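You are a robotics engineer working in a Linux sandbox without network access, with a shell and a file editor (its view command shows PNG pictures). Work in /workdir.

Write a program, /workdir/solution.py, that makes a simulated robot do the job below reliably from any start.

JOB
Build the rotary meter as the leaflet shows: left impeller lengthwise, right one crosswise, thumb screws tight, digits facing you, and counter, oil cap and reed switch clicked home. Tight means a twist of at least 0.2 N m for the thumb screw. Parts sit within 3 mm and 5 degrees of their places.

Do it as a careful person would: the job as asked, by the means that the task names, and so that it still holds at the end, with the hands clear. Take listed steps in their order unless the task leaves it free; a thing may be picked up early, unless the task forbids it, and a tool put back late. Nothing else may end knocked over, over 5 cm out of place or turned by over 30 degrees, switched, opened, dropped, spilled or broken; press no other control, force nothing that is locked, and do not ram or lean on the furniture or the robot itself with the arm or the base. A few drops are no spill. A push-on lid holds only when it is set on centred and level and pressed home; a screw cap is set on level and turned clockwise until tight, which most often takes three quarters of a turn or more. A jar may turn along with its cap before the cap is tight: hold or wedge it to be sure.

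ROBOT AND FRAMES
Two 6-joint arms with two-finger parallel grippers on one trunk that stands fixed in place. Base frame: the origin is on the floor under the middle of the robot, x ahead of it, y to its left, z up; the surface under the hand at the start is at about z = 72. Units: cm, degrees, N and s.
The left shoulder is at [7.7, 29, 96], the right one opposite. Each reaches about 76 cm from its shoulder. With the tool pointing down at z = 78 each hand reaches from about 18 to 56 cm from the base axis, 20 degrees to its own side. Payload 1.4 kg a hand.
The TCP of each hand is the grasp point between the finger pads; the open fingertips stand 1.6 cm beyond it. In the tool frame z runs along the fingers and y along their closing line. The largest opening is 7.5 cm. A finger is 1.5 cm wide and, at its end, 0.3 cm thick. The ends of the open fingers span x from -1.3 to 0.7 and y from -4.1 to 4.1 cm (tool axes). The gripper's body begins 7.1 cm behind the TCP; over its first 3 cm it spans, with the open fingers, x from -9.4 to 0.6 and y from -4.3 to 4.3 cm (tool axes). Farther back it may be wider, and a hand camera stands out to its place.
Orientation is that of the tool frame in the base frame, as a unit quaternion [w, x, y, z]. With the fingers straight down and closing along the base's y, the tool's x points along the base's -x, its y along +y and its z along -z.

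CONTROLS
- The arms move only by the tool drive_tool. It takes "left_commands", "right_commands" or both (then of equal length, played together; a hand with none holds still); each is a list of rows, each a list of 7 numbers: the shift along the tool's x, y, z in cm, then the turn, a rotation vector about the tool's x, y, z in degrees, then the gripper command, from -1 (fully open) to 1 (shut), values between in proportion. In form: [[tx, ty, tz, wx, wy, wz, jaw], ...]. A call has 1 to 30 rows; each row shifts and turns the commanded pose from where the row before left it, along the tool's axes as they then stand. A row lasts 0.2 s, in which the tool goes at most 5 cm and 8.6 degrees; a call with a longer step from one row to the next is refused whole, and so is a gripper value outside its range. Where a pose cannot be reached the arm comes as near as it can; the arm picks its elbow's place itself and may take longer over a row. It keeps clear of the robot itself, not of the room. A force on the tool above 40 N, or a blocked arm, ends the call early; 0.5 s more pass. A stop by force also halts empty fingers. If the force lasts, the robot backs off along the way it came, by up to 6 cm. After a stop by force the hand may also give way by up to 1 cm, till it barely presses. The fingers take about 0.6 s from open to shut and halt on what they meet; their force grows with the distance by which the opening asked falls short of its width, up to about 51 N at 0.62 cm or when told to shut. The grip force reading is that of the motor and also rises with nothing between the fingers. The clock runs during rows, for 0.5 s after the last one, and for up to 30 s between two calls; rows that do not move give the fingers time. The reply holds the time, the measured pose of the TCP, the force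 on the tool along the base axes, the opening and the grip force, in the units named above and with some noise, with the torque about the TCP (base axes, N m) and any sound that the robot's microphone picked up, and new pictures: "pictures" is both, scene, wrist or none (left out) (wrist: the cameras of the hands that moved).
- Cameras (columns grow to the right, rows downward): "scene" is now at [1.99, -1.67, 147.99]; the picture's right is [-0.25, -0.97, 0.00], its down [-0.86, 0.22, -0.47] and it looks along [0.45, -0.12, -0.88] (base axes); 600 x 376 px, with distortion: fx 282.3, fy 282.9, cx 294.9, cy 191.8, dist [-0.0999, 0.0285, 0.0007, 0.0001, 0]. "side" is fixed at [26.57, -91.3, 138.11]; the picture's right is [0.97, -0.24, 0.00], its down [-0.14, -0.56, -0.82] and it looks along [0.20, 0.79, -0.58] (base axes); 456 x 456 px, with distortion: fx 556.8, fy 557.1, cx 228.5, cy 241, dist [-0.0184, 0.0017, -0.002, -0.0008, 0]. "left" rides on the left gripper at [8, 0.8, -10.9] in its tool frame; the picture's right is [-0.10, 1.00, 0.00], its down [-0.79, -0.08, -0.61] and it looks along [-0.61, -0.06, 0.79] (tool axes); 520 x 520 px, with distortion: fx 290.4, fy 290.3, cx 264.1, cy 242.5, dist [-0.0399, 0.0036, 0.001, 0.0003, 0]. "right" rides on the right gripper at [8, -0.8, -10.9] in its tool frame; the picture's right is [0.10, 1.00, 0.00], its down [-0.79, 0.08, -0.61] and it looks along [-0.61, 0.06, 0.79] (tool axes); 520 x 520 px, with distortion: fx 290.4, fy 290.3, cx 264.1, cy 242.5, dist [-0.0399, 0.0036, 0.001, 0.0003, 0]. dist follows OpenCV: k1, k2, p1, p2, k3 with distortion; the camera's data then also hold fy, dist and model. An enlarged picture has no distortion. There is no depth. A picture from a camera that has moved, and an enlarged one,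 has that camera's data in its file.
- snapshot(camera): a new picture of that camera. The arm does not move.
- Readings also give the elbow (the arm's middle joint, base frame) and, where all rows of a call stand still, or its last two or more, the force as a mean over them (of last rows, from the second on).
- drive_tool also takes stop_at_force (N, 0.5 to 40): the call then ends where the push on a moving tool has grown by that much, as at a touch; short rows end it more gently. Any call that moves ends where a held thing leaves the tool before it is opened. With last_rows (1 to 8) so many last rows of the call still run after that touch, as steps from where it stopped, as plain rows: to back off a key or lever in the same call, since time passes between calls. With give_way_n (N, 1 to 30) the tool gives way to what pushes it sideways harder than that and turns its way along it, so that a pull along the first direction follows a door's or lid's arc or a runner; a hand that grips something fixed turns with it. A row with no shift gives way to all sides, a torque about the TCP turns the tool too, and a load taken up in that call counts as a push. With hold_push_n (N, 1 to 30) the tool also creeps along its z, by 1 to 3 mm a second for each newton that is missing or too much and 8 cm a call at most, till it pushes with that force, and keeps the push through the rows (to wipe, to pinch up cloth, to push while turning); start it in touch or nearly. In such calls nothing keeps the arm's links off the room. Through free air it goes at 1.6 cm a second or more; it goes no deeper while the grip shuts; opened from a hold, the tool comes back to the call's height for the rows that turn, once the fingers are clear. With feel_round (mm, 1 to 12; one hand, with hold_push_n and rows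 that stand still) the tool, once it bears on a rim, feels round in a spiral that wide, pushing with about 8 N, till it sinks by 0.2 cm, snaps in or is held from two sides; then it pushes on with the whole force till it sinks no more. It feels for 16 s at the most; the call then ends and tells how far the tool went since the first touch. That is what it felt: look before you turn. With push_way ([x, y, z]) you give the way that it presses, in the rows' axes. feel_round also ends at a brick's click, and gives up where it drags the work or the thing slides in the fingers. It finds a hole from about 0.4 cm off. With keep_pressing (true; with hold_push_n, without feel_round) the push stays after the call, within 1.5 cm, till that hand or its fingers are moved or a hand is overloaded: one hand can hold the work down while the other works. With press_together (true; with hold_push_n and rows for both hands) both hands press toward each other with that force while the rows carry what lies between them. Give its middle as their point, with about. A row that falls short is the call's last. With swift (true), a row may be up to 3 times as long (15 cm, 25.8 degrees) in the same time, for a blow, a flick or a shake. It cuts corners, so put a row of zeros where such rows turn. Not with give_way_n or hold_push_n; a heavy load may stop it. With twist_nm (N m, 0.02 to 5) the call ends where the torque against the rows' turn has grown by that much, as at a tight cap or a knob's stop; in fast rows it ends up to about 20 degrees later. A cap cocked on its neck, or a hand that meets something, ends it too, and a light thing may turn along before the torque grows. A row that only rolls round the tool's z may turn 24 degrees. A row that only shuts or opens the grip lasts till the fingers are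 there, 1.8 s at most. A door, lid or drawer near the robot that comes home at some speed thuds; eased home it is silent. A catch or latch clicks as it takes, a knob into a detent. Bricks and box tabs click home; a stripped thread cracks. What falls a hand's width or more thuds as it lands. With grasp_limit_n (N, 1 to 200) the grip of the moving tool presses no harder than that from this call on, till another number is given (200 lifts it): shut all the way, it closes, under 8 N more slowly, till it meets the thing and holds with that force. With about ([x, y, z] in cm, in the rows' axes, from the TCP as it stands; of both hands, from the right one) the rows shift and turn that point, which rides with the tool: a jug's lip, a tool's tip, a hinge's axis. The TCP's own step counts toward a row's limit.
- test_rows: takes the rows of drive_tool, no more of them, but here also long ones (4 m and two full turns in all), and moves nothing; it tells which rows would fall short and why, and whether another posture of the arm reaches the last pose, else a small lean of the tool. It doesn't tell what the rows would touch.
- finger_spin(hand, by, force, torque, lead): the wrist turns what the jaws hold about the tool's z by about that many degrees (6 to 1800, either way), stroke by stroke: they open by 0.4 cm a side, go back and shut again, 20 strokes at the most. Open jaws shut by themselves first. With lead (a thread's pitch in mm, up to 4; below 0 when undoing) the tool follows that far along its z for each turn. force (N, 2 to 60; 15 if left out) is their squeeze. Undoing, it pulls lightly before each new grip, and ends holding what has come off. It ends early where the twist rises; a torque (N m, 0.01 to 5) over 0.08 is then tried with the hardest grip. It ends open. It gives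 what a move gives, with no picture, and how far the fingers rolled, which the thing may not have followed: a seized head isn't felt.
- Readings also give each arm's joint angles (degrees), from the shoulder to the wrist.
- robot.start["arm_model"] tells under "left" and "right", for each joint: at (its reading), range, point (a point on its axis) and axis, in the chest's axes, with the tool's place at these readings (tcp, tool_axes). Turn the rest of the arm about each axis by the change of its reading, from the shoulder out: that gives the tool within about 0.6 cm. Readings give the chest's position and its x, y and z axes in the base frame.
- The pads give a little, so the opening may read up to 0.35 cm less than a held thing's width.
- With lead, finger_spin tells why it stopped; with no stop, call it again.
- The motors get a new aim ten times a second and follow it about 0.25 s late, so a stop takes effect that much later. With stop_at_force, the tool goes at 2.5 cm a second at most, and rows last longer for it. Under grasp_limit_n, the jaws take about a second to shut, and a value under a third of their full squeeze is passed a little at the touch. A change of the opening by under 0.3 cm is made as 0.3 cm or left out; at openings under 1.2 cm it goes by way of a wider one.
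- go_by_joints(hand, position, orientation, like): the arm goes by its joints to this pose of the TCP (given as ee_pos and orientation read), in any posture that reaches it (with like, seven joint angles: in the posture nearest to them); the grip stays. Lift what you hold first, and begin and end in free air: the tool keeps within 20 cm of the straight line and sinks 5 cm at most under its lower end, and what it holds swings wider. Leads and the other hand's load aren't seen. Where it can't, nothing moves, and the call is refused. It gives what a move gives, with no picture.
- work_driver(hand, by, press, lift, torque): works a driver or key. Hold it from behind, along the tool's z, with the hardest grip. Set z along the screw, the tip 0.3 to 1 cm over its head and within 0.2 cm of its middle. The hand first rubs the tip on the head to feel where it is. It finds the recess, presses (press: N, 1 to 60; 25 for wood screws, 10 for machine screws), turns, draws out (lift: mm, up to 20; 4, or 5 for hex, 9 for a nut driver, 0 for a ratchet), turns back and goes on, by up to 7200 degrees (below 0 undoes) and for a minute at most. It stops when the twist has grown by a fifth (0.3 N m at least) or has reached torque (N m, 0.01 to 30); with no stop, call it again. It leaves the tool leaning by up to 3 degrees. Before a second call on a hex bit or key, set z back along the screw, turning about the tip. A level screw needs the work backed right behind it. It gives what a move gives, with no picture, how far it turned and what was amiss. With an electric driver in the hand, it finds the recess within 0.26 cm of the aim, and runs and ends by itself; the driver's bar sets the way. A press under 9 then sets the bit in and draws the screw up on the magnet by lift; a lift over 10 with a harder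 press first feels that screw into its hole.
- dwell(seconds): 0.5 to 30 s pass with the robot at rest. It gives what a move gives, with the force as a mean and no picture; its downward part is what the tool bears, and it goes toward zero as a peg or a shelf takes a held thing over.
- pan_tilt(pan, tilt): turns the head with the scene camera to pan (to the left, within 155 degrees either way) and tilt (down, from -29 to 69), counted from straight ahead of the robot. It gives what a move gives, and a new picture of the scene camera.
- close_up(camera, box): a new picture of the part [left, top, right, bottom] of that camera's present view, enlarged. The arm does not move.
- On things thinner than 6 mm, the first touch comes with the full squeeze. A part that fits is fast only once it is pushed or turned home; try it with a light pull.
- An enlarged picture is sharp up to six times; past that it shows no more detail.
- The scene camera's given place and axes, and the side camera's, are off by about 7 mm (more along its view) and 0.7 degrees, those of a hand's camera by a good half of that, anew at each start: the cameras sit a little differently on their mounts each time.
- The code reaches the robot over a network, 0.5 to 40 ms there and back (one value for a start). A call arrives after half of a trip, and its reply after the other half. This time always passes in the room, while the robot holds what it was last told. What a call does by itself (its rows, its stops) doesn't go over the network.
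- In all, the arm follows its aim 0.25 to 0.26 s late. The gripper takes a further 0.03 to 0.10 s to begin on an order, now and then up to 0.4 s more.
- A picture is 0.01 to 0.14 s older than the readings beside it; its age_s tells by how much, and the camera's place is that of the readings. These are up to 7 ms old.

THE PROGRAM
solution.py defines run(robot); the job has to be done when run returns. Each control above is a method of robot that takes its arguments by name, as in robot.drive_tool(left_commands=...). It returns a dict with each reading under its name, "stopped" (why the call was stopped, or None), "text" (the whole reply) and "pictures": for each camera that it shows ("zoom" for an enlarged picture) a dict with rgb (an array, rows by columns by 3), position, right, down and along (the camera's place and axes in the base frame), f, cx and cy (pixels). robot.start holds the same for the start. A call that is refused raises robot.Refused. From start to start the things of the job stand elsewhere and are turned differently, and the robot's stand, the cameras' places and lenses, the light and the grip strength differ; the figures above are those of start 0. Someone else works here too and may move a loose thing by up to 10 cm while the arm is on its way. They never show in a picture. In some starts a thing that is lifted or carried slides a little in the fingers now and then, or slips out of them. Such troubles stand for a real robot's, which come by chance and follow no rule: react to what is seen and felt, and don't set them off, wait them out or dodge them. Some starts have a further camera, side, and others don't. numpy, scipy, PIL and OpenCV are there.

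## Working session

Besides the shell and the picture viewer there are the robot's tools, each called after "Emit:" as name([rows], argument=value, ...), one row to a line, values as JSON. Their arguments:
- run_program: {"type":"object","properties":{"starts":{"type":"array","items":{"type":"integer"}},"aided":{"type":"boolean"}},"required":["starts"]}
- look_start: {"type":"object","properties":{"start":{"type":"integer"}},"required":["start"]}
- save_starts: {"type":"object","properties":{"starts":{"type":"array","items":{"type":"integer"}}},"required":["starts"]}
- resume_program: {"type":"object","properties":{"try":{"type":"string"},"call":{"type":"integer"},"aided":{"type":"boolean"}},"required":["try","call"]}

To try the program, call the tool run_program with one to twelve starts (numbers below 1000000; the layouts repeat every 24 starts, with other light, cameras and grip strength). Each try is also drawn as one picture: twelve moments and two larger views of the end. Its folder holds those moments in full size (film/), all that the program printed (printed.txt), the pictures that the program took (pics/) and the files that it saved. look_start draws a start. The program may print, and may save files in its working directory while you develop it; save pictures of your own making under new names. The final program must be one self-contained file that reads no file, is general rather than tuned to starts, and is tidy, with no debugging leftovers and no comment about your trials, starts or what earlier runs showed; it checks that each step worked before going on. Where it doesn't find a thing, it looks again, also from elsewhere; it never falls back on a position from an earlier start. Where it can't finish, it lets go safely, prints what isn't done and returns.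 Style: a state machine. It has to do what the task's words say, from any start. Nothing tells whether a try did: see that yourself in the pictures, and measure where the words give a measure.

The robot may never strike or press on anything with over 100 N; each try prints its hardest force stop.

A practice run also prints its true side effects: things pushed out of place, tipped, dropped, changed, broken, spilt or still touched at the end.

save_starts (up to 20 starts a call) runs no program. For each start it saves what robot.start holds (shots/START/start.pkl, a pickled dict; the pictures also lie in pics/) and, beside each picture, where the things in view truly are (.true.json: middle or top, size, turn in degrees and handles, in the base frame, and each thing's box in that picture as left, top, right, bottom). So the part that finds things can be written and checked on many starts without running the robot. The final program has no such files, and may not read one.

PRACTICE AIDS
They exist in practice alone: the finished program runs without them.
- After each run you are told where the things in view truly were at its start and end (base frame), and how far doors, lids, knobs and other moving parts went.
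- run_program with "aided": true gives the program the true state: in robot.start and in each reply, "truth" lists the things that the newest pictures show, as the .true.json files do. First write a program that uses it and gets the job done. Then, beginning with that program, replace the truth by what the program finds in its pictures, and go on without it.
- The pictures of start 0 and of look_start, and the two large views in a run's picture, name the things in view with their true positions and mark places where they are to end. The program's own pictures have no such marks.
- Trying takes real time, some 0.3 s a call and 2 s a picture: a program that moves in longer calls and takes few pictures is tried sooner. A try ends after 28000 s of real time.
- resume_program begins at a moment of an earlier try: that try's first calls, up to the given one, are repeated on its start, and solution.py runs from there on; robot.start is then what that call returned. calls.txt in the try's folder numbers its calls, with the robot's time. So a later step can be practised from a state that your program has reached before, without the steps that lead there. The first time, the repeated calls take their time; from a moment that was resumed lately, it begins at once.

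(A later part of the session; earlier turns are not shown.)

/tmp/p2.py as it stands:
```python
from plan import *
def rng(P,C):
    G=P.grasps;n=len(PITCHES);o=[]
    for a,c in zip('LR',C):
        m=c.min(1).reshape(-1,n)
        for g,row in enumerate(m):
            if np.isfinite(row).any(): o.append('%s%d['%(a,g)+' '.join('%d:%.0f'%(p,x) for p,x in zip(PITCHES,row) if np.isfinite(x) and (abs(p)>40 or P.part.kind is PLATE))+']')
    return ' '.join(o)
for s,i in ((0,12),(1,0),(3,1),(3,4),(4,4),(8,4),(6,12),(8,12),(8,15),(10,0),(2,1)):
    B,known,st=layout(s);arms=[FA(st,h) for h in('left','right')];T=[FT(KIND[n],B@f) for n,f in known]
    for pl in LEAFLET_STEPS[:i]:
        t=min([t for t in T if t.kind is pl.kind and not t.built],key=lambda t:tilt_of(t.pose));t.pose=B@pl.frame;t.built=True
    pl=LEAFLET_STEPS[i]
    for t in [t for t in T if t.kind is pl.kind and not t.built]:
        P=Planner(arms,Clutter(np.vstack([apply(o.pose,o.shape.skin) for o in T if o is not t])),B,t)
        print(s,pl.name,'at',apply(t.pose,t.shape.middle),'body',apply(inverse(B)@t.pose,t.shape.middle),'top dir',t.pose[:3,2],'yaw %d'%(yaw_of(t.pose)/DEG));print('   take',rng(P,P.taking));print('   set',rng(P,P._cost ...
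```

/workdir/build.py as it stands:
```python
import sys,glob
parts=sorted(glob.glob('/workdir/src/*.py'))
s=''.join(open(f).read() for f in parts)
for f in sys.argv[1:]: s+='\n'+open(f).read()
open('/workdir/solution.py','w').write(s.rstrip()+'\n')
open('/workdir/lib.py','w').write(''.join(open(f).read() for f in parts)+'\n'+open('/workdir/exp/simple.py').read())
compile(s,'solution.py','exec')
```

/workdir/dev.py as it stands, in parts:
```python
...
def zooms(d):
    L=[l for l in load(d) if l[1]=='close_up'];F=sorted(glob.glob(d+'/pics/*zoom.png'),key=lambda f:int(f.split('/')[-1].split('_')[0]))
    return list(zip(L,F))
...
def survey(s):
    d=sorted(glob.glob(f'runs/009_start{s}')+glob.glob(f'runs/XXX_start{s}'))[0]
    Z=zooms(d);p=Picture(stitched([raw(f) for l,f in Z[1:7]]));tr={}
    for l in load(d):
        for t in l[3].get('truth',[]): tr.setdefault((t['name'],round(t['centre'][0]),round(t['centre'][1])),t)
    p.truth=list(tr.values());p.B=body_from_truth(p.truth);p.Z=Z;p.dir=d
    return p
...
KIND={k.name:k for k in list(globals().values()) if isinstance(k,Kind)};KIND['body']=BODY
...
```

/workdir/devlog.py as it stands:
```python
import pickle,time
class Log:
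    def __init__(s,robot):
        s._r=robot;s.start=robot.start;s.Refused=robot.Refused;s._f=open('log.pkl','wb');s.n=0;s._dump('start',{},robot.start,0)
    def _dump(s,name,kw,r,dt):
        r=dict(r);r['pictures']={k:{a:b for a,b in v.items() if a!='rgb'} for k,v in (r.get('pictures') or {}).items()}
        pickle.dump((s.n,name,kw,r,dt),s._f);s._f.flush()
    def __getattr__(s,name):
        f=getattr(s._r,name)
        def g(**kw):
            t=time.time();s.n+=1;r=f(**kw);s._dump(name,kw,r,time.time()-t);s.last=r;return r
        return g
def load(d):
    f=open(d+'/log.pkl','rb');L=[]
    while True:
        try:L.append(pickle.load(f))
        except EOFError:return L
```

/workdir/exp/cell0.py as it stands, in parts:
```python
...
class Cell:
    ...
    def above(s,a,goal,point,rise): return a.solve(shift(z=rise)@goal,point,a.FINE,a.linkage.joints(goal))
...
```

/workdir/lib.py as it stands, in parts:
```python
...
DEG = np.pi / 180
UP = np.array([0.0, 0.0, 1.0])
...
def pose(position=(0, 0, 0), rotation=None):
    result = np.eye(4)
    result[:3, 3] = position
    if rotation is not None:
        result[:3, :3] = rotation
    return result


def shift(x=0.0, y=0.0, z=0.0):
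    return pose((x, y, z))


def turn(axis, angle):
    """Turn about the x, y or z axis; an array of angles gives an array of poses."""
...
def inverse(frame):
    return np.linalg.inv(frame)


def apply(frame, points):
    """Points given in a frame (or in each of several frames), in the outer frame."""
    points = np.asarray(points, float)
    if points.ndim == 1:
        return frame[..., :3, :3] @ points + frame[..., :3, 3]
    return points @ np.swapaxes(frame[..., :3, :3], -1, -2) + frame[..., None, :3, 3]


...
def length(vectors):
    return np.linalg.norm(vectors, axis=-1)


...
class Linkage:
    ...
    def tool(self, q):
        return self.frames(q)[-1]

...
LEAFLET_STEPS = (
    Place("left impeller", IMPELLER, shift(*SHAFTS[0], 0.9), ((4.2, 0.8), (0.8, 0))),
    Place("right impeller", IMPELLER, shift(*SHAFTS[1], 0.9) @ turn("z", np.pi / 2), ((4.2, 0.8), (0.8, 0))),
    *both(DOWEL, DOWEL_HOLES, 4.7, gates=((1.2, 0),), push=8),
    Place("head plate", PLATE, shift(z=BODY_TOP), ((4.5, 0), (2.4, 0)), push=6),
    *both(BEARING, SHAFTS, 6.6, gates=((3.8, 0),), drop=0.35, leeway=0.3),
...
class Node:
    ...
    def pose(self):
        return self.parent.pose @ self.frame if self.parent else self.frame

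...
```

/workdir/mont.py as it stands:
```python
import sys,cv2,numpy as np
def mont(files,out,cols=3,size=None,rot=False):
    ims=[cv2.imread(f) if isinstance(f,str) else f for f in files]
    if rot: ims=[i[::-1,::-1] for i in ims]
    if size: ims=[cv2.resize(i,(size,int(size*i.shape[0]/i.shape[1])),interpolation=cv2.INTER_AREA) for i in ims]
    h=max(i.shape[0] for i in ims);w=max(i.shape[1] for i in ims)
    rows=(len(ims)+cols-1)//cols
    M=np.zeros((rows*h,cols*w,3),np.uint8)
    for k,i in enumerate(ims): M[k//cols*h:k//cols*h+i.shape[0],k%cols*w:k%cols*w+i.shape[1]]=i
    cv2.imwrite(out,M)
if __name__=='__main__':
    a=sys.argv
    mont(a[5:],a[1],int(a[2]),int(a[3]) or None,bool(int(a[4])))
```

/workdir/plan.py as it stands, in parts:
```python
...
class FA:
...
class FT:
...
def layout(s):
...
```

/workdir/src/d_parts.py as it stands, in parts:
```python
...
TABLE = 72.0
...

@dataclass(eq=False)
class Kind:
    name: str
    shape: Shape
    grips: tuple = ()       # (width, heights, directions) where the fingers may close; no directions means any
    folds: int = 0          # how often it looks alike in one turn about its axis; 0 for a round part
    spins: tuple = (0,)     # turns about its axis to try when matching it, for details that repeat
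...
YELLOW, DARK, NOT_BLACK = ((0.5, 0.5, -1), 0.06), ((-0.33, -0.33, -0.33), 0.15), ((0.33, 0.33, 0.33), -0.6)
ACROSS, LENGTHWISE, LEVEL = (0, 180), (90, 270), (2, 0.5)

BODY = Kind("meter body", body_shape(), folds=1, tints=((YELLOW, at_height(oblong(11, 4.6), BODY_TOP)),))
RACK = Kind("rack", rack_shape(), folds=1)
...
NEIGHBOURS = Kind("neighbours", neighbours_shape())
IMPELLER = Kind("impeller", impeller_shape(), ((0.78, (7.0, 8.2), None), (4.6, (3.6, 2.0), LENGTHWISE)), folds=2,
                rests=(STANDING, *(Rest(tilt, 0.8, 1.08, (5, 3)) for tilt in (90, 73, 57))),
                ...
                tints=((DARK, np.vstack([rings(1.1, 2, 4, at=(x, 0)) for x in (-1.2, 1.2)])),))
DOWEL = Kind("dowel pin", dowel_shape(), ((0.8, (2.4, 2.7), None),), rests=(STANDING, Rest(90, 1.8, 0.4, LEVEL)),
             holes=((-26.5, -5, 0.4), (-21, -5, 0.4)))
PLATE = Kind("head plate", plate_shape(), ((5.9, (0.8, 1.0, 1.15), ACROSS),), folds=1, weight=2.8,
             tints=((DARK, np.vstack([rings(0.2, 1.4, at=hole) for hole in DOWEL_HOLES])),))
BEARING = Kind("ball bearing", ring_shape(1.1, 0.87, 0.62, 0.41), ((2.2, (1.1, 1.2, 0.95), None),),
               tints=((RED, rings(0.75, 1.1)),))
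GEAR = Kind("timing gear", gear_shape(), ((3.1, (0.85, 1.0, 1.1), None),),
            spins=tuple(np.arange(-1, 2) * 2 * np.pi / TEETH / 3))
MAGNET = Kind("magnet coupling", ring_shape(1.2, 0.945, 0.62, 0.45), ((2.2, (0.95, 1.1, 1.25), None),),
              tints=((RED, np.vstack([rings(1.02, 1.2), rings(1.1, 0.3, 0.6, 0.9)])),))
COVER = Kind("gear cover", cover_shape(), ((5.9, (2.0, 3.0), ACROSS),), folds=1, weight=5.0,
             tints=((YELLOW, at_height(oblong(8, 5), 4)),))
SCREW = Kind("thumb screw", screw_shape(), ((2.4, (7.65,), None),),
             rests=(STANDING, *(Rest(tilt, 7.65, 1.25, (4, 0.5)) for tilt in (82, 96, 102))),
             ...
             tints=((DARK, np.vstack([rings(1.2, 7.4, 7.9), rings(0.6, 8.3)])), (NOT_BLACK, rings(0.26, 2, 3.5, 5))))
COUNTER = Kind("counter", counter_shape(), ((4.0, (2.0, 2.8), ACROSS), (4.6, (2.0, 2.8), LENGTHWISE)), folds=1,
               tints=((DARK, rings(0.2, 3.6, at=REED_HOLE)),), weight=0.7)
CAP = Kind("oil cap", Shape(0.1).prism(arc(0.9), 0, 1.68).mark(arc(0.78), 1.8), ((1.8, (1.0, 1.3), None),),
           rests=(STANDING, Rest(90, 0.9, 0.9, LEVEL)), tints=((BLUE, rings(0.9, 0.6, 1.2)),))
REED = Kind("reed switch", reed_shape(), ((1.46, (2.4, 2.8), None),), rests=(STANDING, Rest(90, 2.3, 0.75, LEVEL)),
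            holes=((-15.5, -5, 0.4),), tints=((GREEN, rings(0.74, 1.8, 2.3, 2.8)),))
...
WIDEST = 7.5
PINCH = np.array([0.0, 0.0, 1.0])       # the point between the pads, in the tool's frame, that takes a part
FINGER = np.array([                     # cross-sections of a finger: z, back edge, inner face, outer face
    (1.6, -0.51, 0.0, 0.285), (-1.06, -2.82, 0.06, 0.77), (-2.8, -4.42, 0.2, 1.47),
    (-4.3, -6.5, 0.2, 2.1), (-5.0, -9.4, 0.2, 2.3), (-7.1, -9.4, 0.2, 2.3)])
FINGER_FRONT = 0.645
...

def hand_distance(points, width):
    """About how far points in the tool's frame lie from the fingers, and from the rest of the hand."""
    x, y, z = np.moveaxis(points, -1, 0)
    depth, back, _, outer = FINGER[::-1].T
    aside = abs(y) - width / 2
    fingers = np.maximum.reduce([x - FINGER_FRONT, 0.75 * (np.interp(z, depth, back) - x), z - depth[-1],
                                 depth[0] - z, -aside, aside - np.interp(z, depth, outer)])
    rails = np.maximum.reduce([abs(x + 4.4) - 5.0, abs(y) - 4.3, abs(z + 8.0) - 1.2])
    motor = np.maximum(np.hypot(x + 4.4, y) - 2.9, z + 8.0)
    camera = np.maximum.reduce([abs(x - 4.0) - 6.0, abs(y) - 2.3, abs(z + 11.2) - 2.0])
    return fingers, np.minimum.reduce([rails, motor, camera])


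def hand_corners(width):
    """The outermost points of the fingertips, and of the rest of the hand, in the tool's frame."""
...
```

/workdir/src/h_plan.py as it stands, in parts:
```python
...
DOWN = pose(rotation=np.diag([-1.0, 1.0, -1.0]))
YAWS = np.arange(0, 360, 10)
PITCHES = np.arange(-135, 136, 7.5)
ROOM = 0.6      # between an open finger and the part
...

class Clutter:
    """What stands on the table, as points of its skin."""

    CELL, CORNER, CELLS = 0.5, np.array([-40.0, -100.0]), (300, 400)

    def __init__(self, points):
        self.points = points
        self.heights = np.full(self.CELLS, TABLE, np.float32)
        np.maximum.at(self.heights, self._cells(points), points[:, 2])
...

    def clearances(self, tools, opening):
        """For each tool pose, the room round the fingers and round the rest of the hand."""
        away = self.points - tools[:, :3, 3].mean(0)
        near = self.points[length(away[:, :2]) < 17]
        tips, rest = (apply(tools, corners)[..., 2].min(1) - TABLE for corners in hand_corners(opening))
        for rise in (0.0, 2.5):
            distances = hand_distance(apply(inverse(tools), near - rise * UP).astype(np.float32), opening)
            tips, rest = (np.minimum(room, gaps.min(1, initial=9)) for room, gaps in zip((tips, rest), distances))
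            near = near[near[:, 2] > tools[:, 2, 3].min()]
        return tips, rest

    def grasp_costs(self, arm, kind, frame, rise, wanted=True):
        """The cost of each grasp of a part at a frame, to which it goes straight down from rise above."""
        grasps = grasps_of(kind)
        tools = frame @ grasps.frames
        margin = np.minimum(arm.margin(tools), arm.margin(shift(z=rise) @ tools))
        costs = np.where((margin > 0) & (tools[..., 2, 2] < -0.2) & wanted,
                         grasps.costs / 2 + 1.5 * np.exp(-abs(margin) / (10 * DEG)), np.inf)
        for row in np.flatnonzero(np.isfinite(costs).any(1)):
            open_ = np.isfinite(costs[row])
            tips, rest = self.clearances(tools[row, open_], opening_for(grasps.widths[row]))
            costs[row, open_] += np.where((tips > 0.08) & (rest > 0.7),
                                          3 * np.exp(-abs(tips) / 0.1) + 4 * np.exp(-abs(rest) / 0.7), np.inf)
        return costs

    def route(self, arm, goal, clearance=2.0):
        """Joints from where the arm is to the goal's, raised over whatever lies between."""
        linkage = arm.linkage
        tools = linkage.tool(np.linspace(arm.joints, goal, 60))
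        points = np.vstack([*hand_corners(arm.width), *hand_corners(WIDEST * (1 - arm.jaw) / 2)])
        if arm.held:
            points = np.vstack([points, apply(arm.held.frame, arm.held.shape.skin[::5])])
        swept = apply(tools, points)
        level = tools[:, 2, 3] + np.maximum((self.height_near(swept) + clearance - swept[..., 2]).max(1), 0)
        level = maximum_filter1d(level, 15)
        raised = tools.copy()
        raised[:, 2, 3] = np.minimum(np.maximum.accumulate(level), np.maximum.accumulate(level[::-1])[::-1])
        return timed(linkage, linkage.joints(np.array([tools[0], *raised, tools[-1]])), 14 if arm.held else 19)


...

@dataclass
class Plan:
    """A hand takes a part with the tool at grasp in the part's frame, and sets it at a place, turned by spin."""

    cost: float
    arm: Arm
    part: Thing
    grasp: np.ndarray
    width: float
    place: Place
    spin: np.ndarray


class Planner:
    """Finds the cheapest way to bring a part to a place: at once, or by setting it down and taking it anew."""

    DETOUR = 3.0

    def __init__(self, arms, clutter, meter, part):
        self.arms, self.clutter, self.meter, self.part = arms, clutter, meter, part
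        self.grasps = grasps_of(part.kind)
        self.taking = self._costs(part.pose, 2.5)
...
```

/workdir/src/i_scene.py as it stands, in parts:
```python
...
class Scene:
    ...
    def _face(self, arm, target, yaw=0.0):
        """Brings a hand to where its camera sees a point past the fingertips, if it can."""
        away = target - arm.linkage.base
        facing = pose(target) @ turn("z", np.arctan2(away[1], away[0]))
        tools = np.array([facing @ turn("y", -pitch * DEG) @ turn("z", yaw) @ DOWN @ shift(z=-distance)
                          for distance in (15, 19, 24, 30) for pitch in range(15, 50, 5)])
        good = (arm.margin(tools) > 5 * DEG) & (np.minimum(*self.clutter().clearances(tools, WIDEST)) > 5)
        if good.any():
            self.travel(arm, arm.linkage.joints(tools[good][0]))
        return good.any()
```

```bash
cd /workdir && python3 - <<'E'
s=open('src/h_plan.py').read()
a=s.index('PITCHES =');b=s.index('class Clutter')
s=s[:a]+'''PITCHES = np.arange(-140, 141, 5)
LEAST_ROOM, AMPLE_ROOM = 0.2, 0.6       # between an open finger and the part


class Grasps:
    """All ways to hold a kind of part: one row for each grip and pitch, one column for each yaw."""

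    def __init__(self, kind):
        frames, widths, costs = [], [], []
        for grip, pitch in itertools.product(kind.grips, PITCHES * DEG):
            pinch = PINCH + UP * self._shortfall(kind, grip, pitch)
            row = shift(z=grip.height) @ turn("z", YAWS * DEG) @ turn("y", -pitch) @ DOWN @ pose(-pinch)
            skin = apply(inverse(row), kind.shape.skin[::3])
            fingers, rest = hand_distance(skin, grip.width)
            fits = np.where(abs(skin[..., 1]) > grip.width / 2 + 0.1, fingers, 1).min(1) > 0.3
            if grip.pitches:
                fits = grip.pitches[0] <= pitch / DEG <= grip.pitches[1]
            frames.append(row)
            widths.append(grip.width)
            costs.append(np.where(fits & (rest.min(1) > 0.8) & np.isin(YAWS, grip.yaws or YAWS), grip.cost, np.inf))
        self.frames, self.widths, self.costs = np.array(frames), np.array(widths), np.array(costs)
        self.period = len(YAWS) // kind.folds if kind.folds else 1

    @staticmethod
    def _shortfall(kind, grip, pitch):
        """By how much fingers that come from the side stay back, to clear the table under a part that lies."""
        if abs(pitch) < 44 * DEG or len(kind.rests) == 1:
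            return 0.0
        past = 0.6 * abs(np.sin(pitch)) + FINGER_FRONT * abs(np.cos(pitch))
        return max(past + 0.17 - apply(kind.rests[1].frame, grip.height * UP)[2], 0) / abs(np.sin(pitch))


@functools.cache
def grasps_of(kind):
    return Grasps(kind)


'''+s[b:]
a=s.index('    def clearances(');b=s.index('    def route(')
s=s[:a]+'''    def clearances(self, tools, opening):
        """For each tool pose and the way down to it, the room round the fingers and round the rest of the hand."""
        away = self.points - tools[:, :3, 3].mean(0)
        near = self.points[length(away[:, :2]) < 19]
        rooms = np.full(len(tools), 9.0), apply(tools, hand_corners(opening)[1])[..., 2].min(1) - TABLE
        for rise in (0.0, 2.5):
            distances = hand_distance(apply(inverse(tools), near - rise * UP).astype(np.float32), opening)
            rooms = [np.minimum(room, gaps.min(1, initial=9)) for room, gaps in zip(rooms, distances)]
            near = near[near[:, 2] > tools[:, 2, 3].min()]
        return rooms

    def opening(self, tool, width):
        """How wide to open the fingers round a part: as wide as the things next to it allow."""
        spare = self.clearances(tool[None], width + 2 * LEAST_ROOM)[0][0]
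        return min(width + 2 * min(LEAST_ROOM + 0.6 * spare, AMPLE_ROOM), WIDEST)

    def grasp_costs(self, arm, kind, frame, rise, wanted=True):
        """The cost of each grasp of a part at a frame, to which it goes straight down from rise above."""
        grasps = grasps_of(kind)
        tools = frame @ grasps.frames
        margin = np.minimum(arm.margin(tools), arm.margin(shift(z=rise) @ tools))
        pitch, lean = np.moveaxis(-np.arcsin(np.clip(tools[..., 2, :2], -1, 1)) / DEG, -1, 0)
        costs = grasps.costs / 2 + ((pitch - 8) / 50) ** 2 + (lean / 25) ** 2 + 1.5 * np.exp(-abs(margin) / (10 * DEG))
        costs[~((margin > 0) & (tools[..., 2, 2] < -0.2) & wanted)] = np.inf
        for row in np.flatnonzero(np.isfinite(costs).any(1)):
            opening = grasps.widths[row] + 2 * LEAST_ROOM
            costs[row] += tightness(apply(tools[row], hand_corners(opening)[0])[..., 2].min(1) - TABLE, 0.04, 0.08)
            open_ = np.isfinite(costs[row])
            if open_.any():
                fingers, rest = self.clearances(tools[row, open_], opening)
                costs[row, open_] += tightness(fingers, 0.08, 0.2) + tightness(rest, 0.5, 0.7)
        return costs

'''+s[b:]
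s=s.replace('''class Clutter:''','''def tightness(room, least, scale):
    """The cost of having only so much room."""
    return np.where(room > least, 4 * np.exp(-abs(room) / scale), np.inf)


class Clutter:''').replace('\n\n\n\n\n@dataclass','\n\n\n@dataclass')
open('src/h_plan.py','w').write(s)

s=open('src/d_parts.py').read()
s=s.replace('''@dataclass(eq=False)
class Kind:
    name: str
    shape: Shape
    grips: tuple = ()       # (width, heights, directions) where the fingers may close; no directions means any
''','''@dataclass
class Grip:
    """Where the fingers may close on a part's axis."""

    width: float
    height: float
    yaws: tuple = ()        # any, if none are given
    cost: float = 0.0
    pitches: tuple = ()     # the least and the most, where the part's skin does not tell them


def grips(width, *heights, yaws=(), cost=0.0):
    return tuple(Grip(width, height, yaws, cost + 0.25 * rank) for rank, height in enumerate(heights))


@dataclass(eq=False)
class Kind:
    name: str
    shape: Shape
    grips: tuple = ()
''')
s=s.replace("((0.78, (7.0, 8.2), None), (4.6, (3.6, 2.0), LENGTHWISE))","grips(0.78, 7.0, 8.2) + grips(4.6, 3.6, 2.0, yaws=LENGTHWISE)")
s=s.replace("((0.8, (2.4, 2.7), None),)","grips(0.8, 2.4, 2.7)")
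s=s.replace("((5.9, (0.8, 1.0, 1.15), ACROSS),)","(*grips(5.9, 0.8, 1.0, 1.15, yaws=ACROSS), BY_THE_BORES)")
s=s.replace("((2.2, (1.1, 1.2, 0.95), None),)","grips(2.2, 1.1, 1.2, 0.95)")
s=s.replace("((3.1, (0.85, 1.0, 1.1), None),)","grips(3.1, 0.85, 1.0, 1.1)")
s=s.replace("((2.2, (0.95, 1.1, 1.25), None),)","grips(2.2, 0.95, 1.1, 1.25)")
s=s.replace("((5.9, (2.0, 3.0), ACROSS),)","grips(5.9, 2.0, 3.0, yaws=ACROSS)")
s=s.replace("((2.4, (7.65,), None),)","(Grip(2.4, 7.65), Grip(0.57, 4.8, cost=3))")
s=s.replace("((4.0, (2.0, 2.8), ACROSS), (4.6, (2.0, 2.8), LENGTHWISE))","grips(4.0, 2.0, 2.8, yaws=ACROSS) + grips(4.6, 2.0, 2.8, yaws=LENGTHWISE)")
s=s.replace("((1.8, (1.0, 1.3), None),)","grips(1.8, 1.0, 1.3)")
s=s.replace("((1.46, (2.4, 2.8), None),)","grips(1.46, 2.4, 2.8)")
s=s.replace("(90, 270), (2, 0.5)\n","(90, 270), (2, 0.5)\nBY_THE_BORES = Grip(1.1, 1.6, LENGTHWISE, 6, (9, 41))\n")
s=s.replace("abs(z + 11.2) - 2.0])","abs(z + 11.2) - 2.0, 0.7 * (x + z + 1.1)])")
open('src/d_parts.py','w').write(s)
E
python3 build.py; ./py p2.py "(0,11),(1,0),(2,0),(3,0),(4,4),(6,11),(8,4),(8,11),(8,15),(10,0),(10,15),(14,0),(14,11),(15,11),(15,15),(16,11),(18,4),(23,0)" | grep -v '   set'
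```

```text
0 thumb screw at [48.  2. 74.] body [-12.   2.   2.] r [50, 52] top [ 1.  -0.3 -0.1] yaw 72
   take L1[100..125 n6 3.8@105] R1[110..125 n4 4.5@110]
1 impeller at [70.  4. 73.] body [-24.  19.   1.] r [69, 72] top [ 0.9  0.3 -0. ] yaw 109
   take 
1 impeller at [ 63. -15.  73.] body [-6. 12.  1.] r [72, 59] top [ 0.3 -1.  -0. ] yaw 16
   take R0[80..100 n5 2.1@90] R1[-95..95 n6 2.5@90]
2 impeller at [56.  1. 73.] body [-6. 10.  1.] r [57, 58] top [-0.1 -1.  -0. ] yaw -3
   take L0[110..115 n2 2.7@110] L1[110..135 n3 3.2@135] L2[-115..135 n6 1.5@-110] L3[-115..135 n7 1.4@-105] R0[-75..-60 n4 2.2@-60] R1[-90..-65 n6 2.1@-80]
3 impeller at [64. -9. 73.] body [-6.  7.  1.] r [69, 61] top [ 0. -1. -0.] yaw 0
   take 
4 head plate at [ 62. -28.  73.] body [ 8. 11.  1.] r [80, 56] top [0. 0. 1.] yaw -108
   take R0[-20..-20 n1 6.0@-20] R1[-20..-20 n1 3.9@-20] R2[-20..-20 n1 3.6@-20]
6 thumb screw at [55. -3. 73.] body [-7. 13.  1.] r [58, 55] top [-0.8 -0.6  0.2] yaw -55
   take 
8 head plate at [ 61. -41.  73.] body [25. 10.  1.] r [89, 56] top [0. 0. 1.] yaw -124
   take R1[30..30 n1 3.0@30] R2[30..30 n1 2.5@30] R3[20..35 n4 3.2@25]
8 thumb screw at [55. -3. 74.] body [-13.   3.   2.] r [58, 56] top [ 0.5 -0.8 -0.1] yaw 32
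   take L0[135..140 n2 2.0@140] R0[-120..-115 n2 3.0@-115]
8 reed switch at [49. -7. 73.] body [-9. -2.  1.] r [56, 49] top [-0.3  1.  -0. ] yaw -163
   take L0[-50..-45 n2 1.8@-50] L1[-50..-45 n2 1.7@-50]
10 impeller at [65. 10. 73.] body [-21.  18.   1.] r [62, 71] top [ 1.  -0.3  0. ] yaw 72
   take L1[130..135 n2 2.1@130]
10 impeller at [57. -3. 73.] body [-8. 10.  1.] r [60, 57] top [ 1.  -0.3  0. ] yaw 75
   take L0[125..125 n1 4.3@125] L1[125..135 n3 3.5@130] L2[115..125 n3 2.3@115] L3[115..115 n1 2.5@115] R0[110..125 n3 4.1@120] R1[125..135 n3 3.3@125] R2[115..125 n3 1.8@115] R3[110..115 n2 1.8@110]
10 reed switch at [61. -1. 73.] body [-9. 14.  1.] r [62, 61] top [1.  0.2 0. ] yaw 103
   take 
14 impeller at [62.  6. 73.] body [-20.  17.   1.] r [61, 66] top [0.6 0.8 0. ] yaw 143
   take R2[135..135 n1 3.2@135]
14 thumb screw at [50. -3. 73.] body [-11.   4.   1.] r [54, 51] top [ 1.  -0.1  0.1] yaw 84
   take L1[95..130 n8 3.0@105] R0[90..95 n2 4.0@95] R1[95..130 n8 3.0@105]
15 thumb screw at [45.  7. 74.] body [-12.   3.   2.] r [44, 53] top [-0.3 -0.9 -0.2] yaw -16
   take L0[-125..-110 n4 1.7@-120] L1[-130..140 n18 2.1@130] R1[-85..-75 n3 7.2@-75]
15 thumb screw at [45. 25. 74.] body [-30.   3.   2.] r [38, 67] top [-0.2  0.9 -0.2] yaw -165
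   take L0[-130..135 n22 0.1@-100] L1[-135..125 n24 1.6@-95] R1[-120..140 n12 4.2@135]
15 reed switch at [40.  4. 73.] body [-9. -1.  1.] r [42, 48] top [-0.  1. -0.] yaw -177
   take L0[-50..-45 n2 2.0@-50] L1[-50..-45 n2 1.9@-50]
16 thumb screw at [45. -1. 73.] body [-11.   3.   1.] r [49, 48] top [1.  0.  0.1] yaw 92
   take L0[85..100 n4 2.2@95] L1[90..120 n7 3.0@90] R0[90..100 n3 2.1@95] R1[90..120 n7 3.7@95]
18 head plate at [ 60. -43.  72.] body [28. 14.  1.] r [90, 55] top [ 0. -0.  1.] yaw -82
   take R2[30..40 n3 3.2@35] R3[20..40 n5 3.2@25]
23 impeller at [59. 23. 73.] body [-24.  19.   1.] r [53, 75] top [ 0.7 -0.7 -0. ] yaw 44
   take L2[105..110 n2 2.7@110] L3[100..115 n4 1.4@105]
```

```bash
cd /workdir && cat > p3.py <<'E'
from plan import *
s,i,which=map(int,sys.argv[1:4]);kind=eval(sys.argv[4])
B,known,st=layout(s);arms=[FA(st,h) for h in('left','right')];T=[FT(KIND[n],B@f) for n,f in known]
for pl in LEAFLET_STEPS[:i]:
    t=min([t for t in T if t.kind is pl.kind and not t.built],key=lambda t:t.pose[0,3]);t.pose=B@pl.frame;t.built=True
t=[t for t in T if t.kind is kind and not t.built][which];print(apply(inverse(B)@t.pose,t.shape.middle))
c=Clutter(np.vstack([apply(o.pose,o.shape.skin) for o in T if o is not t]));G=grasps_of(kind);R=[]
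for a in arms:
    tools=t.pose@G.frames;m=np.minimum(a.margin(tools),a.margin(shift(z=2.5)@tools))
    for r,y in zip(*np.nonzero((m>0)&np.isfinite(G.costs)&(tools[...,2,2]<-.2))):
        o=G.widths[r]+.4;X=tools[r,y];tip=apply(X,hand_corners(o)[0])[:,2].min()-72
        if tip<-.4 or apply(X,hand_corners(o)[1])[:,2].min()<72: continue
        f,rest=c.clearances(X[None],o);who=min((o_ for o_ in T if o_ is not t),key=lambda o_:np.minimum(*hand_distance(apply(inverse(X)@o_.pose,o_.shape.skin),o)).min())
        R.append((min(tip,f[0],rest[0]-.4),a.side,r//len(PITCHES),PITCHES[r%len(PITCHES)],YAWS[y],np.array([tip,f[0],rest[0],m[r,y]/DEG]),who.kind.name))
for r in sorted(R,key=lambda r:-r[0])[:8]: print(*r[1:])
E
./py p3.py 1 1 0 IMPELLER; ./py p3.py 6 0 0 SCREW | head -4;  ./py p3.py 6 0 1 SCREW | head -4; ./py p3.py 10 0 0 REED | head -4;  ./py p3.py 10 4 0 REED | head -4; ./py p3.py 10 15 0 REED | head -4; ls shots/1/pics
```

```text
[-24.06  18.75   0.97]
left 1 130 220 [-0.27  2.04 -0.42 13.43] rack
left 1 125 210 [-0.23  0.51 -0.49 11.4 ] rack
left 1 135 230 [-0.28  1.77 -0.65  9.18] rack
left 1 130 210 [-0.24  0.66 -0.79 19.94] rack
left 1 135 220 [-0.28  1.83 -0.91 20.76] rack
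[-25.3   1.6   4.4]
left 0 -15 190 [7.24 4.21 5.86 1.94] dowel pin
left 0 -10 190 [7.27 4.21 5.75 0.21] dowel pin
left 0 -5 10 [ 7.31  4.21  4.71 23.57] dowel pin
[-7.4  13.33  0.68]
right 0 -70 90 [ 0.6   2.74  3.22 12.65] meter body
right 0 -65 90 [ 0.56  2.78  2.96 30.5 ] meter body
right 0 -60 90 [ 0.52  2.76  2.07 42.8 ] meter body
[-9.19 14.05  0.71]
left 1 120 250 [-0.25  0.74  0.16 24.78] meter body
left 1 115 250 [-0.25  0.76  1.31 11.1 ] impeller
left 0 115 250 [-0.25  0.69  1.17 14.44] impeller
[-9.19 14.05  0.71]
left 1 120 250 [-0.25  1.68  0.16 24.78] meter body
left 1 115 250 [-0.25  1.73  1.03 11.1 ] dowel pin
left 0 115 250 [-0.25  1.8   0.99 14.44] dowel pin
[-9.19 14.05  0.71]
left 1 120 240 [-0.39  0.99  0.26 39.8 ] head plate
left 1 115 240 [-0.4   1.02  0.78 31.74] head plate
left 1 110 240 [-0.4   1.14  1.28 20.74] rack
000_left.json
000_left.png
000_left.true.json
000_right.json
000_right.png
000_right.true.json
000_scene.json
000_scene.png
000_scene.true.json
000_side.json
000_side.png
000_side.true.json
```

```bash
cd /workdir && ./py - <<'E'
from dev import *
import os
for d in sorted(glob.glob('runs/00[3-8]*')):
    print(d,[(l[0],os.path.basename(f)) for l,f in zooms(d) if l[2]['camera']=='side'][:12] if os.path.exists(d+'/log.pkl') else '')
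p=survey(1);im=p.rgb[...,::-1].astype(np.uint8);print(im.shape);cv2.imwrite('/tmp/m.png',cv2.resize(im,None,fx=.7,fy=.7,interpolation=cv2.INTER_AREA))
E
```

```text
runs/003_start0 
runs/004_start0 
runs/005_start0 
runs/006_start0 []
runs/006_start1 []
runs/007_start0 []
runs/008_start0 [(97, '118_zoom.png'), (101, '122_zoom.png')]
runs/008_start12 [(97, '121_zoom.png'), (101, '125_zoom.png')]
runs/008_start5 [(97, '118_zoom.png'), (101, '122_zoom.png')]
(733, 1732, 3)
```

View /tmp/m.png

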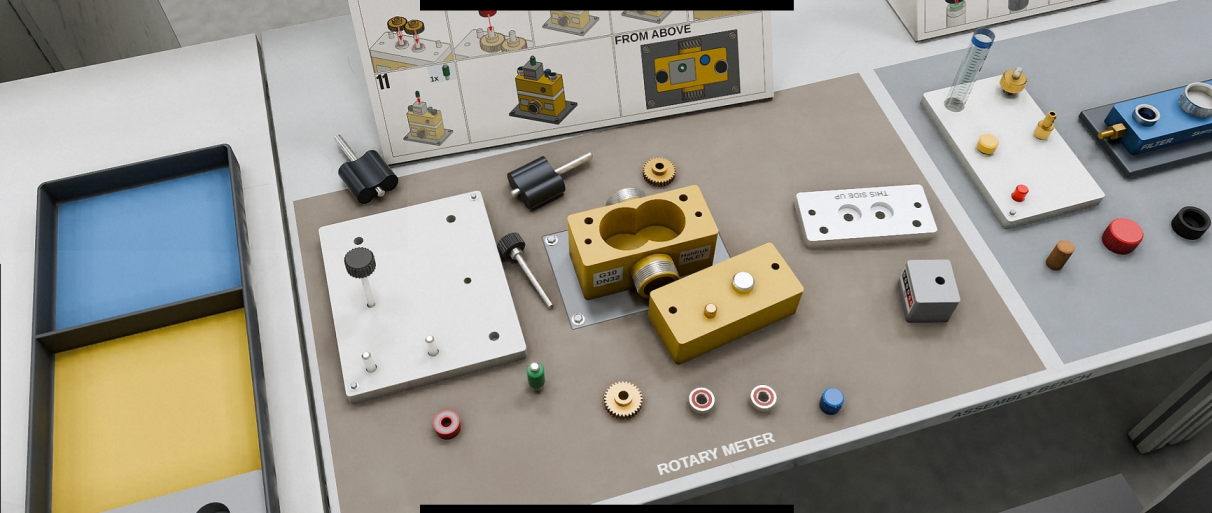

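```bash
cd /workdir && ./py - <<'E'
from dev import *
ims=[]
for d in ('runs/008_start0','runs/008_start5'):
    L=load(d)
    for l,f in zooms(d):
        if l[2]['camera']=='side': ims.append(cv2.imread(f))
mont(ims,'/tmp/m.png',4,440)
E
```

```text
(no output)
```

View /tmp/m.png

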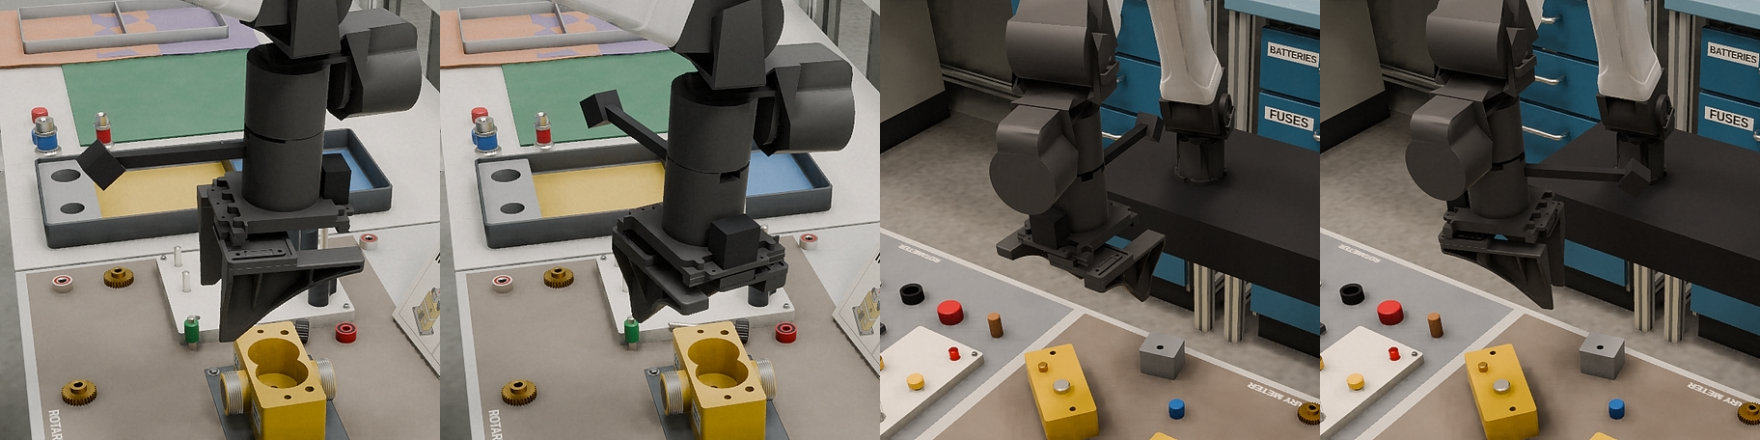

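```bash
cd /workdir && python3 - <<'E'
s=open('src/d_parts.py').read()
a=s.index('def hand_distance(')
s=s[:a]+'''class Hand:
    """The room that a hand takes up, in the tool's frame. Its camera sits a little to one side."""

    def __init__(self, width, mirror=0):
        self.width = width
        self.camera = shift(8.75, -0.87 * mirror, -11.85) @ turn("y", -37.6 * DEG)
        fingers = [(x, side * (width / 2 + outer), z) for z, back, _, outer in FINGER
                   for x in (FINGER_FRONT, back) for side in (-1, 1)]
        self.tips = np.array(fingers[:4])
        self.corners = np.vstack([fingers[4:], *itertools.product((-9.4, 0.6), (-4.3, 4.3), (-7.0,)),
                                  apply(self.camera, list(itertools.product((-1.25, 1.25), repeat=3)))])

    def distances(self, points):
        """About how far points lie from the fingers, and from the rest of the hand."""
        x, y, z = np.moveaxis(points, -1, 0)
        depth, back, _, outer = FINGER[::-1].T
        aside = abs(y) - self.width / 2
        fingers = np.maximum.reduce([x - FINGER_FRONT, 0.75 * (np.interp(z, depth, back) - x), z - depth[-1],
                                     depth[0] - z, -aside, aside - np.interp(z, depth, outer)])
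        rails = np.maximum.reduce([abs(x + 4.4) - 5.0, abs(y) - 4.3, abs(z + 8.0) - 1.2])
        motor = np.maximum(np.hypot(x + 4.4, y) - 2.9, z + 8.0)
        bracket = np.maximum.reduce([abs(x - 3) - 5, abs(y) - 1.2, abs(z + 11.85) - 0.6])
        camera = abs(apply(inverse(self.camera), points)).max(-1) - 1.25
        return fingers, np.minimum.reduce([rails, motor, bracket, camera])


'''
s=s.replace('''    """Where the fingers may close on a part's axis."""

    width: float
    height: float
''','''    """Where the fingers may close: on the origin of a frame and along its y, at some turns about the part's axis."""

    width: float
    frame: np.ndarray
''').replace("Grip(width, height, yaws,","Grip(width, shift(z=height), yaws,")
s=s.replace("Grip(1.1, 1.6, LENGTHWISE, 6, (9, 41))\n",'''(Grip(1.1, shift(z=1.6), LENGTHWISE, 6, (9, 41)),)
BY_A_LOBE = tuple(Grip(4.07, shift(x, 0, 2.83) @ turn("x", -np.pi / 2) @ turn("z", facing), ACROSS, 2)
                  for x in (-1.5, 1.5) for facing in (0, np.pi))
''')
s=s.replace("(*grips(5.9, 0.8, 1.0, 1.15, yaws=ACROSS), BY_THE_BORES)","grips(5.9, 0.8, 1.0, 1.15, yaws=ACROSS) + BY_THE_BORES")
s=s.replace("grips(4.6, 3.6, 2.0, yaws=LENGTHWISE), folds=2,\n                rests","grips(4.6, 3.6, 2.0, yaws=LENGTHWISE)\n                + BY_A_LOBE, folds=2, rests")
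s=s.replace("(Grip(2.4, 7.65), Grip(0.57, 4.8, cost=3))","grips(2.4, 7.65) + grips(0.57, 4.8, cost=3)")
open('src/d_parts.py','w').write(s)

s=open('src/h_plan.py').read()
a=s.index('class Grasps');b=s.index('@functools.cache')
s=s[:a]+'''class Grasps:
    """All ways to hold a kind of part: one row for each grip and pitch, one column for each yaw.

    spare tells by how much fingers that come from the side may stay back, and still reach past the part's axis.
    """

    def __init__(self, kind):
        rows = [self._row(kind, grip, pitch) for grip in kind.grips for pitch in PITCHES * DEG]
        self.frames, self.widths, self.spare, self.costs = map(np.array, zip(*rows))
        self.period = len(YAWS) // kind.folds if kind.folds else 1

    @staticmethod
    def _row(kind, grip, pitch):
        frames = turn("z", YAWS * DEG) @ grip.frame @ turn("y", -pitch) @ DOWN @ pose(-PINCH)
        skin = apply(inverse(frames), kind.shape.skin[::3])
        fingers, rest = Hand(grip.width).distances(skin)
        fits = np.where(abs(skin[..., 1]) > grip.width / 2 + 0.1, fingers, 1).min(1) > 0.3
        if grip.pitches:
            fits = grip.pitches[0] <= pitch / DEG <= grip.pitches[1]
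        fits &= (rest.min(1) > 1.2) & np.isin(YAWS, grip.yaws or YAWS)
        spare = 0.6 + (0.55 * abs(np.cos(pitch)) - 0.22) / abs(np.sin(pitch)) if abs(pitch) > 44 * DEG else 0.01
        return frames, grip.width, spare, np.where(fits, grip.cost, np.inf)


'''+s[b:]
a=s.index('    def clearances(');b=s.index('    def route(')
s=s[:a]+'''    def clearances(self, tools, hand):
        """For each tool pose and the way down to it, the room round the fingers and round the rest of the hand."""
        away = self.points - tools[:, :3, 3].mean(0)
        near = self.points[length(away[:, :2]) < 19]
        rooms = np.full(len(tools), 9.0), apply(tools, hand.corners)[..., 2].min(1) - TABLE
        for rise in (0.0, 2.5):
            distances = hand.distances(apply(inverse(tools), near - rise * UP).astype(np.float32))
            rooms = [np.minimum(room, gaps.min(1, initial=9)) for room, gaps in zip(rooms, distances)]
            near = near[near[:, 2] > tools[:, 2, 3].min()]
        return rooms

    def opening(self, tool, width):
        """How wide to open the fingers round a part: as wide as the things next to it allow."""
        room = self.clearances(tool[None], Hand(width + 2 * LEAST_ROOM))[0][0]
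        most = AMPLE_ROOM if abs(tool[2, 1]) < 0.1 else 1.5 * LEAST_ROOM
        return min(width + 2 * np.clip(LEAST_ROOM + 0.6 * room, LEAST_ROOM, most), WIDEST)

    def grasp_costs(self, arm, kind, frame, rise, wanted=True):
        """The cost of each grasp of a part at a frame, to which it goes straight down from rise above."""
        grasps = grasps_of(kind)
        tools = frame @ grasps.frames
        margin = np.minimum(arm.margin(tools), arm.margin(shift(z=rise) @ tools))
        pitch, lean = np.moveaxis(-np.arcsin(np.clip(tools[..., 2, :2], -1, 1)) / DEG, -1, 0)
        costs = grasps.costs / 2 + ((pitch - 8) / 50) ** 2 + (lean / 25) ** 2 + 1.5 * np.exp(-abs(margin) / (10 * DEG))
        costs[~((margin > 0) & (tools[..., 2, 2] < -0.2) & wanted)] = np.inf
        for row in np.flatnonzero(np.isfinite(costs).any(1)):
            hand = Hand(grasps.widths[row] + 2 * LEAST_ROOM, arm.linkage.mirror)
            raised = off_the_table(tools[row], hand)
            used = length((raised - tools[row])[:, :3, 3]) / grasps.spare[row]
            costs[row] += np.where(used < 1, 3 * used ** 2, np.inf)
            open_ = np.isfinite(costs[row])
            if open_.any():
                fingers, rest = self.clearances(raised[open_], hand)
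                costs[row, open_] += tightness(fingers, 0.08, 0.2) + tightness(rest, 0.5, 0.7)
        return costs

'''+s[b:]
s=s.replace('''def tightness(''','''def off_the_table(tools, hand):
    """Tool poses, drawn back along their z as far as it takes for the fingertips to clear the table."""
    sunk = np.maximum(TABLE + 0.13 - apply(tools, hand.tips)[..., 2].min(-1), 0)
    raised = np.array(tools)
    raised[..., :3, 3] += tools[..., :3, 2] * (sunk / np.minimum(tools[..., 2, 2], -0.1))[..., None]
    return raised


def tightness(''')
s=s.replace("        points = np.vstack([*hand_corners(arm.width), *hand_corners(WIDEST * (1 - arm.jaw) / 2)])\n",
"        hands = [Hand(width, linkage.mirror) for width in (arm.width, WIDEST * (1 - arm.jaw) / 2)]\n        points = np.vstack([part for hand in hands for part in (hand.tips, hand.corners)])\n")
open('src/h_plan.py','w').write(s)
s=open('src/i_scene.py').read()
s=s.replace("clearances(tools, WIDEST)","clearances(tools, Hand(WIDEST))")
open('src/i_scene.py','w').write(s)
s=open('p3.py').read()
s=s.replace("o=G.widths[r]+.4;X=tools[r,y];tip=apply(X,hand_corners(o)[0])[:,2].min()-72","o=Hand(G.widths[r]+.4,a.linkage.mirror);X=off_the_table(tools[r,y],o);tip=G.spare[r]-length((X-tools[r,y])[:3,3])").replace("hand_corners(o)[1]","o.corners").replace("hand_distance(apply(inverse(X)@o_.pose,o_.shape.skin),o)","o.distances(apply(inverse(X)@o_.pose,o_.shape.skin))")
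open('p3.py','w').write(s)
E
python3 build.py; ./py p2.py "(1,0),(3,0),(10,4),(10,15),(14,0)" | grep -v '   set'; ./py p3.py 1 1 0 IMPELLER;./py p3.py 10 4 0 REED | head -5
```

```text
1 impeller at [70.  4. 73.] body [-24.  19.   1.] r [69, 72] top [ 0.9  0.3 -0. ] yaw 109
   take 
1 impeller at [ 63. -15.  73.] body [-6. 12.  1.] r [72, 59] top [ 0.3 -1.  -0. ] yaw 16
   take R0[-75..120 n18 1.3@95] R1[-95..135 n25 1.4@95]
3 impeller at [64. -9. 73.] body [-6.  7.  1.] r [69, 61] top [ 0. -1. -0.] yaw 0
   take 
10 head plate at [ 50. -30.  73.] body [19.  3.  1.] r [73, 43] top [0. 0. 1.] yaw -97
   take R0[-10..45 n5 0.1@5] R1[-35..45 n17 0.2@5] R2[-35..45 n17 0.3@5] R3[10..40 n7 3.0@10]
10 reed switch at [61. -1. 73.] body [-9. 14.  1.] r [62, 61] top [1.  0.2 0. ] yaw 103
   take 
14 impeller at [62.  6. 73.] body [-20.  17.   1.] r [61, 66] top [0.6 0.8 0. ] yaw 143
   take R2[135..140 n2 1.8@135] R3[130..135 n2 3.1@130]
[-24.06  18.75   0.97]
left 1 130 220 [-0.04  2.13  0.11 13.43] rack
left 1 135 230 [ 0.09  2.07 -0.08  9.18] rack
left 1 130 210 [-0.17  0.87 -0.14 19.94] rack
left 1 125 210 [-0.16  0.71 -0.23 11.4 ] neighbours
left 1 135 220 [-0.05  1.49 -0.45 20.76] rack
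[-9.19 14.05  0.71]
left 1 115 250 [-0.09  1.91  1.49  9.52] meter body
left 0 115 250 [-0.09  1.98  1.5  13.08] meter body
left 1 120 250 [-0.1   1.87  0.96 23.54] meter body
left 0 120 250 [-0.11  1.95  0.92 25.71] meter body
```

```bash
cd /workdir && python3 - <<'E'
s=open('src/h_plan.py').read()
s=s.replace("def tightness(room, least, scale):","def tightness(room, scale):").replace("np.where(room > least, 4 * np.exp(-abs(room) / scale), np.inf)","np.where(room > 0.02, (scale / np.maximum(room, 0.02)) ** 2, np.inf)")
s=s.replace("tightness(fingers, 0.08, 0.2) + tightness(rest, 0.5, 0.7)","tightness(fingers, 0.25) + tightness(rest, 0.9)")
s=s.replace("TABLE + 0.13","TABLE + 0.03")
s=s.replace("""            costs[row] += np.where(used < 1, 3 * used ** 2, np.inf)
""","""            tips = apply(raised, hand.tips)[..., 2].min(1) - TABLE
            costs[row] += np.where(used < 1, 3 * used ** 2 + tightness(tips + 0.05, 0.08), np.inf)
""")
open('src/h_plan.py','w').write(s)
E
python3 build.py; ./py p2.py "(1,0),(3,0),(10,15)" | grep -v '   set'; ./py p3.py 3 0 0 IMPELLER | head -5;./py p3.py 3 0 1 IMPELLER | head -5; ./py p3.py 10 4 0 REED | head -3;./py - <<'E'
from dev import *
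p=survey(3);im=p.rgb[...,::-1].astype(np.uint8);cv2.imwrite('/tmp/m.png',cv2.resize(im,None,fx=.6,fy=.6,interpolation=cv2.INTER_AREA))
E
```

```text
1 impeller at [70.  4. 73.] body [-24.  19.   1.] r [69, 72] top [ 0.9  0.3 -0. ] yaw 109
   take L1[130..130 n1 79.7@130]
1 impeller at [ 63. -15.  73.] body [-6. 12.  1.] r [72, 59] top [ 0.3 -1.  -0. ] yaw 16
   take R0[-75..120 n19 1.4@90] R1[-95..135 n25 1.6@90] R4[30..30 n1 179.9@30]
3 impeller at [64. -9. 73.] body [-6.  7.  1.] r [69, 61] top [ 0. -1. -0.] yaw 0
   take 
10 reed switch at [61. -1. 73.] body [-9. 14.  1.] r [62, 61] top [1.  0.2 0. ] yaw 103
   take L0[115..125 n3 5.6@115] L1[115..130 n4 5.8@115]
[-25.5    9.     5.47]
left 0 45 10 [ 0.84  3.04  3.57 21.08] thumb screw
left 0 45 20 [ 0.84  2.22  3.11 31.19] thumb screw
left 0 45 30 [ 0.84  2.22  3.11 36.92] thumb screw
left 0 45 40 [ 0.84  2.7   3.12 39.74] thumb screw
[-6.24  7.4   1.02]
right 0 105 290 [ 0.47 -0.53 -0.12  3.15] meter body
right 1 -90 110 [ 0.38 -0.53  0.64  3.34] meter body
right 0 -75 110 [ 0.45 -0.53  0.45 24.65] meter body
right 1 -85 110 [ 0.43 -0.53  0.64 15.1 ] meter body
[-9.19 14.05  0.71]
left 1 115 250 [0.03 1.86 1.42 9.52] meter body
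left 0 115 250 [ 0.02  1.93  1.42 13.08] meter body
```

View /tmp/m.png

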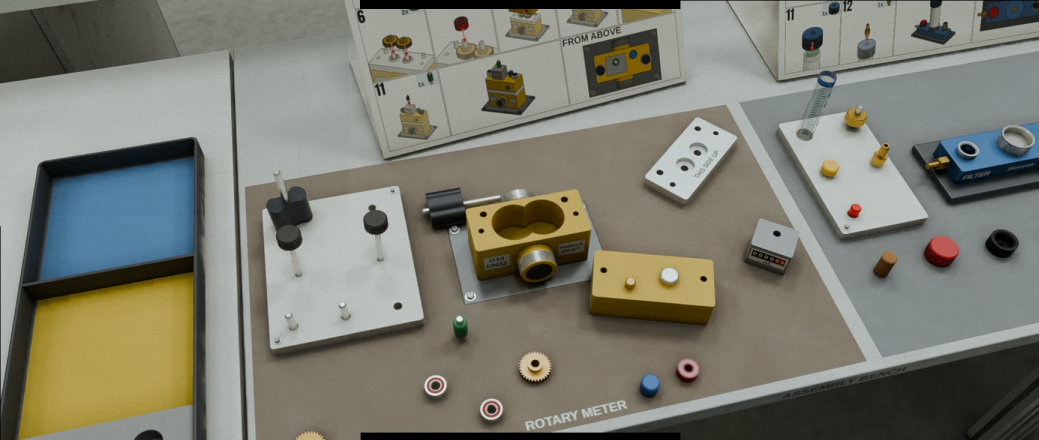

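```bash
cd /workdir && sed -i 's/for x in (-1.5, 1.5) for facing/for x in (-1.7, 1.7) for facing/' src/d_parts.py && python3 build.py; ./py p2.py "(3,0)," | grep -v '   set'; (./py plan.py 0 1 2 3 4 5 6 7 8 9 10 11 > /tmp/pa.txt & ./py plan.py 12 13 14 15 16 17 18 20 21 22 23 > /tmp/pb.txt; wait); cat > psum.py <<'E'
import sys,re
for l in [*open('/tmp/pa.txt'),*open('/tmp/pb.txt')]:
    a=l.split(' ',2);print(a[0],a[1],'|'.join(x.strip() for x in a[2].split('|') if float(re.search(r' [LR](\S+)',x)[1])>2.5))
E
python3 psum.py
```

```text
3 impeller at [64. -9. 73.] body [-6.  7.  1.] r [69, 61] top [ 0. -1. -0.] yaw 0
   take R6[35..35 n1 2.8@35]
Still running in the background as job /tmp/bash_jobs.1000/cc9f8016d9e5 (pid 4978).
```

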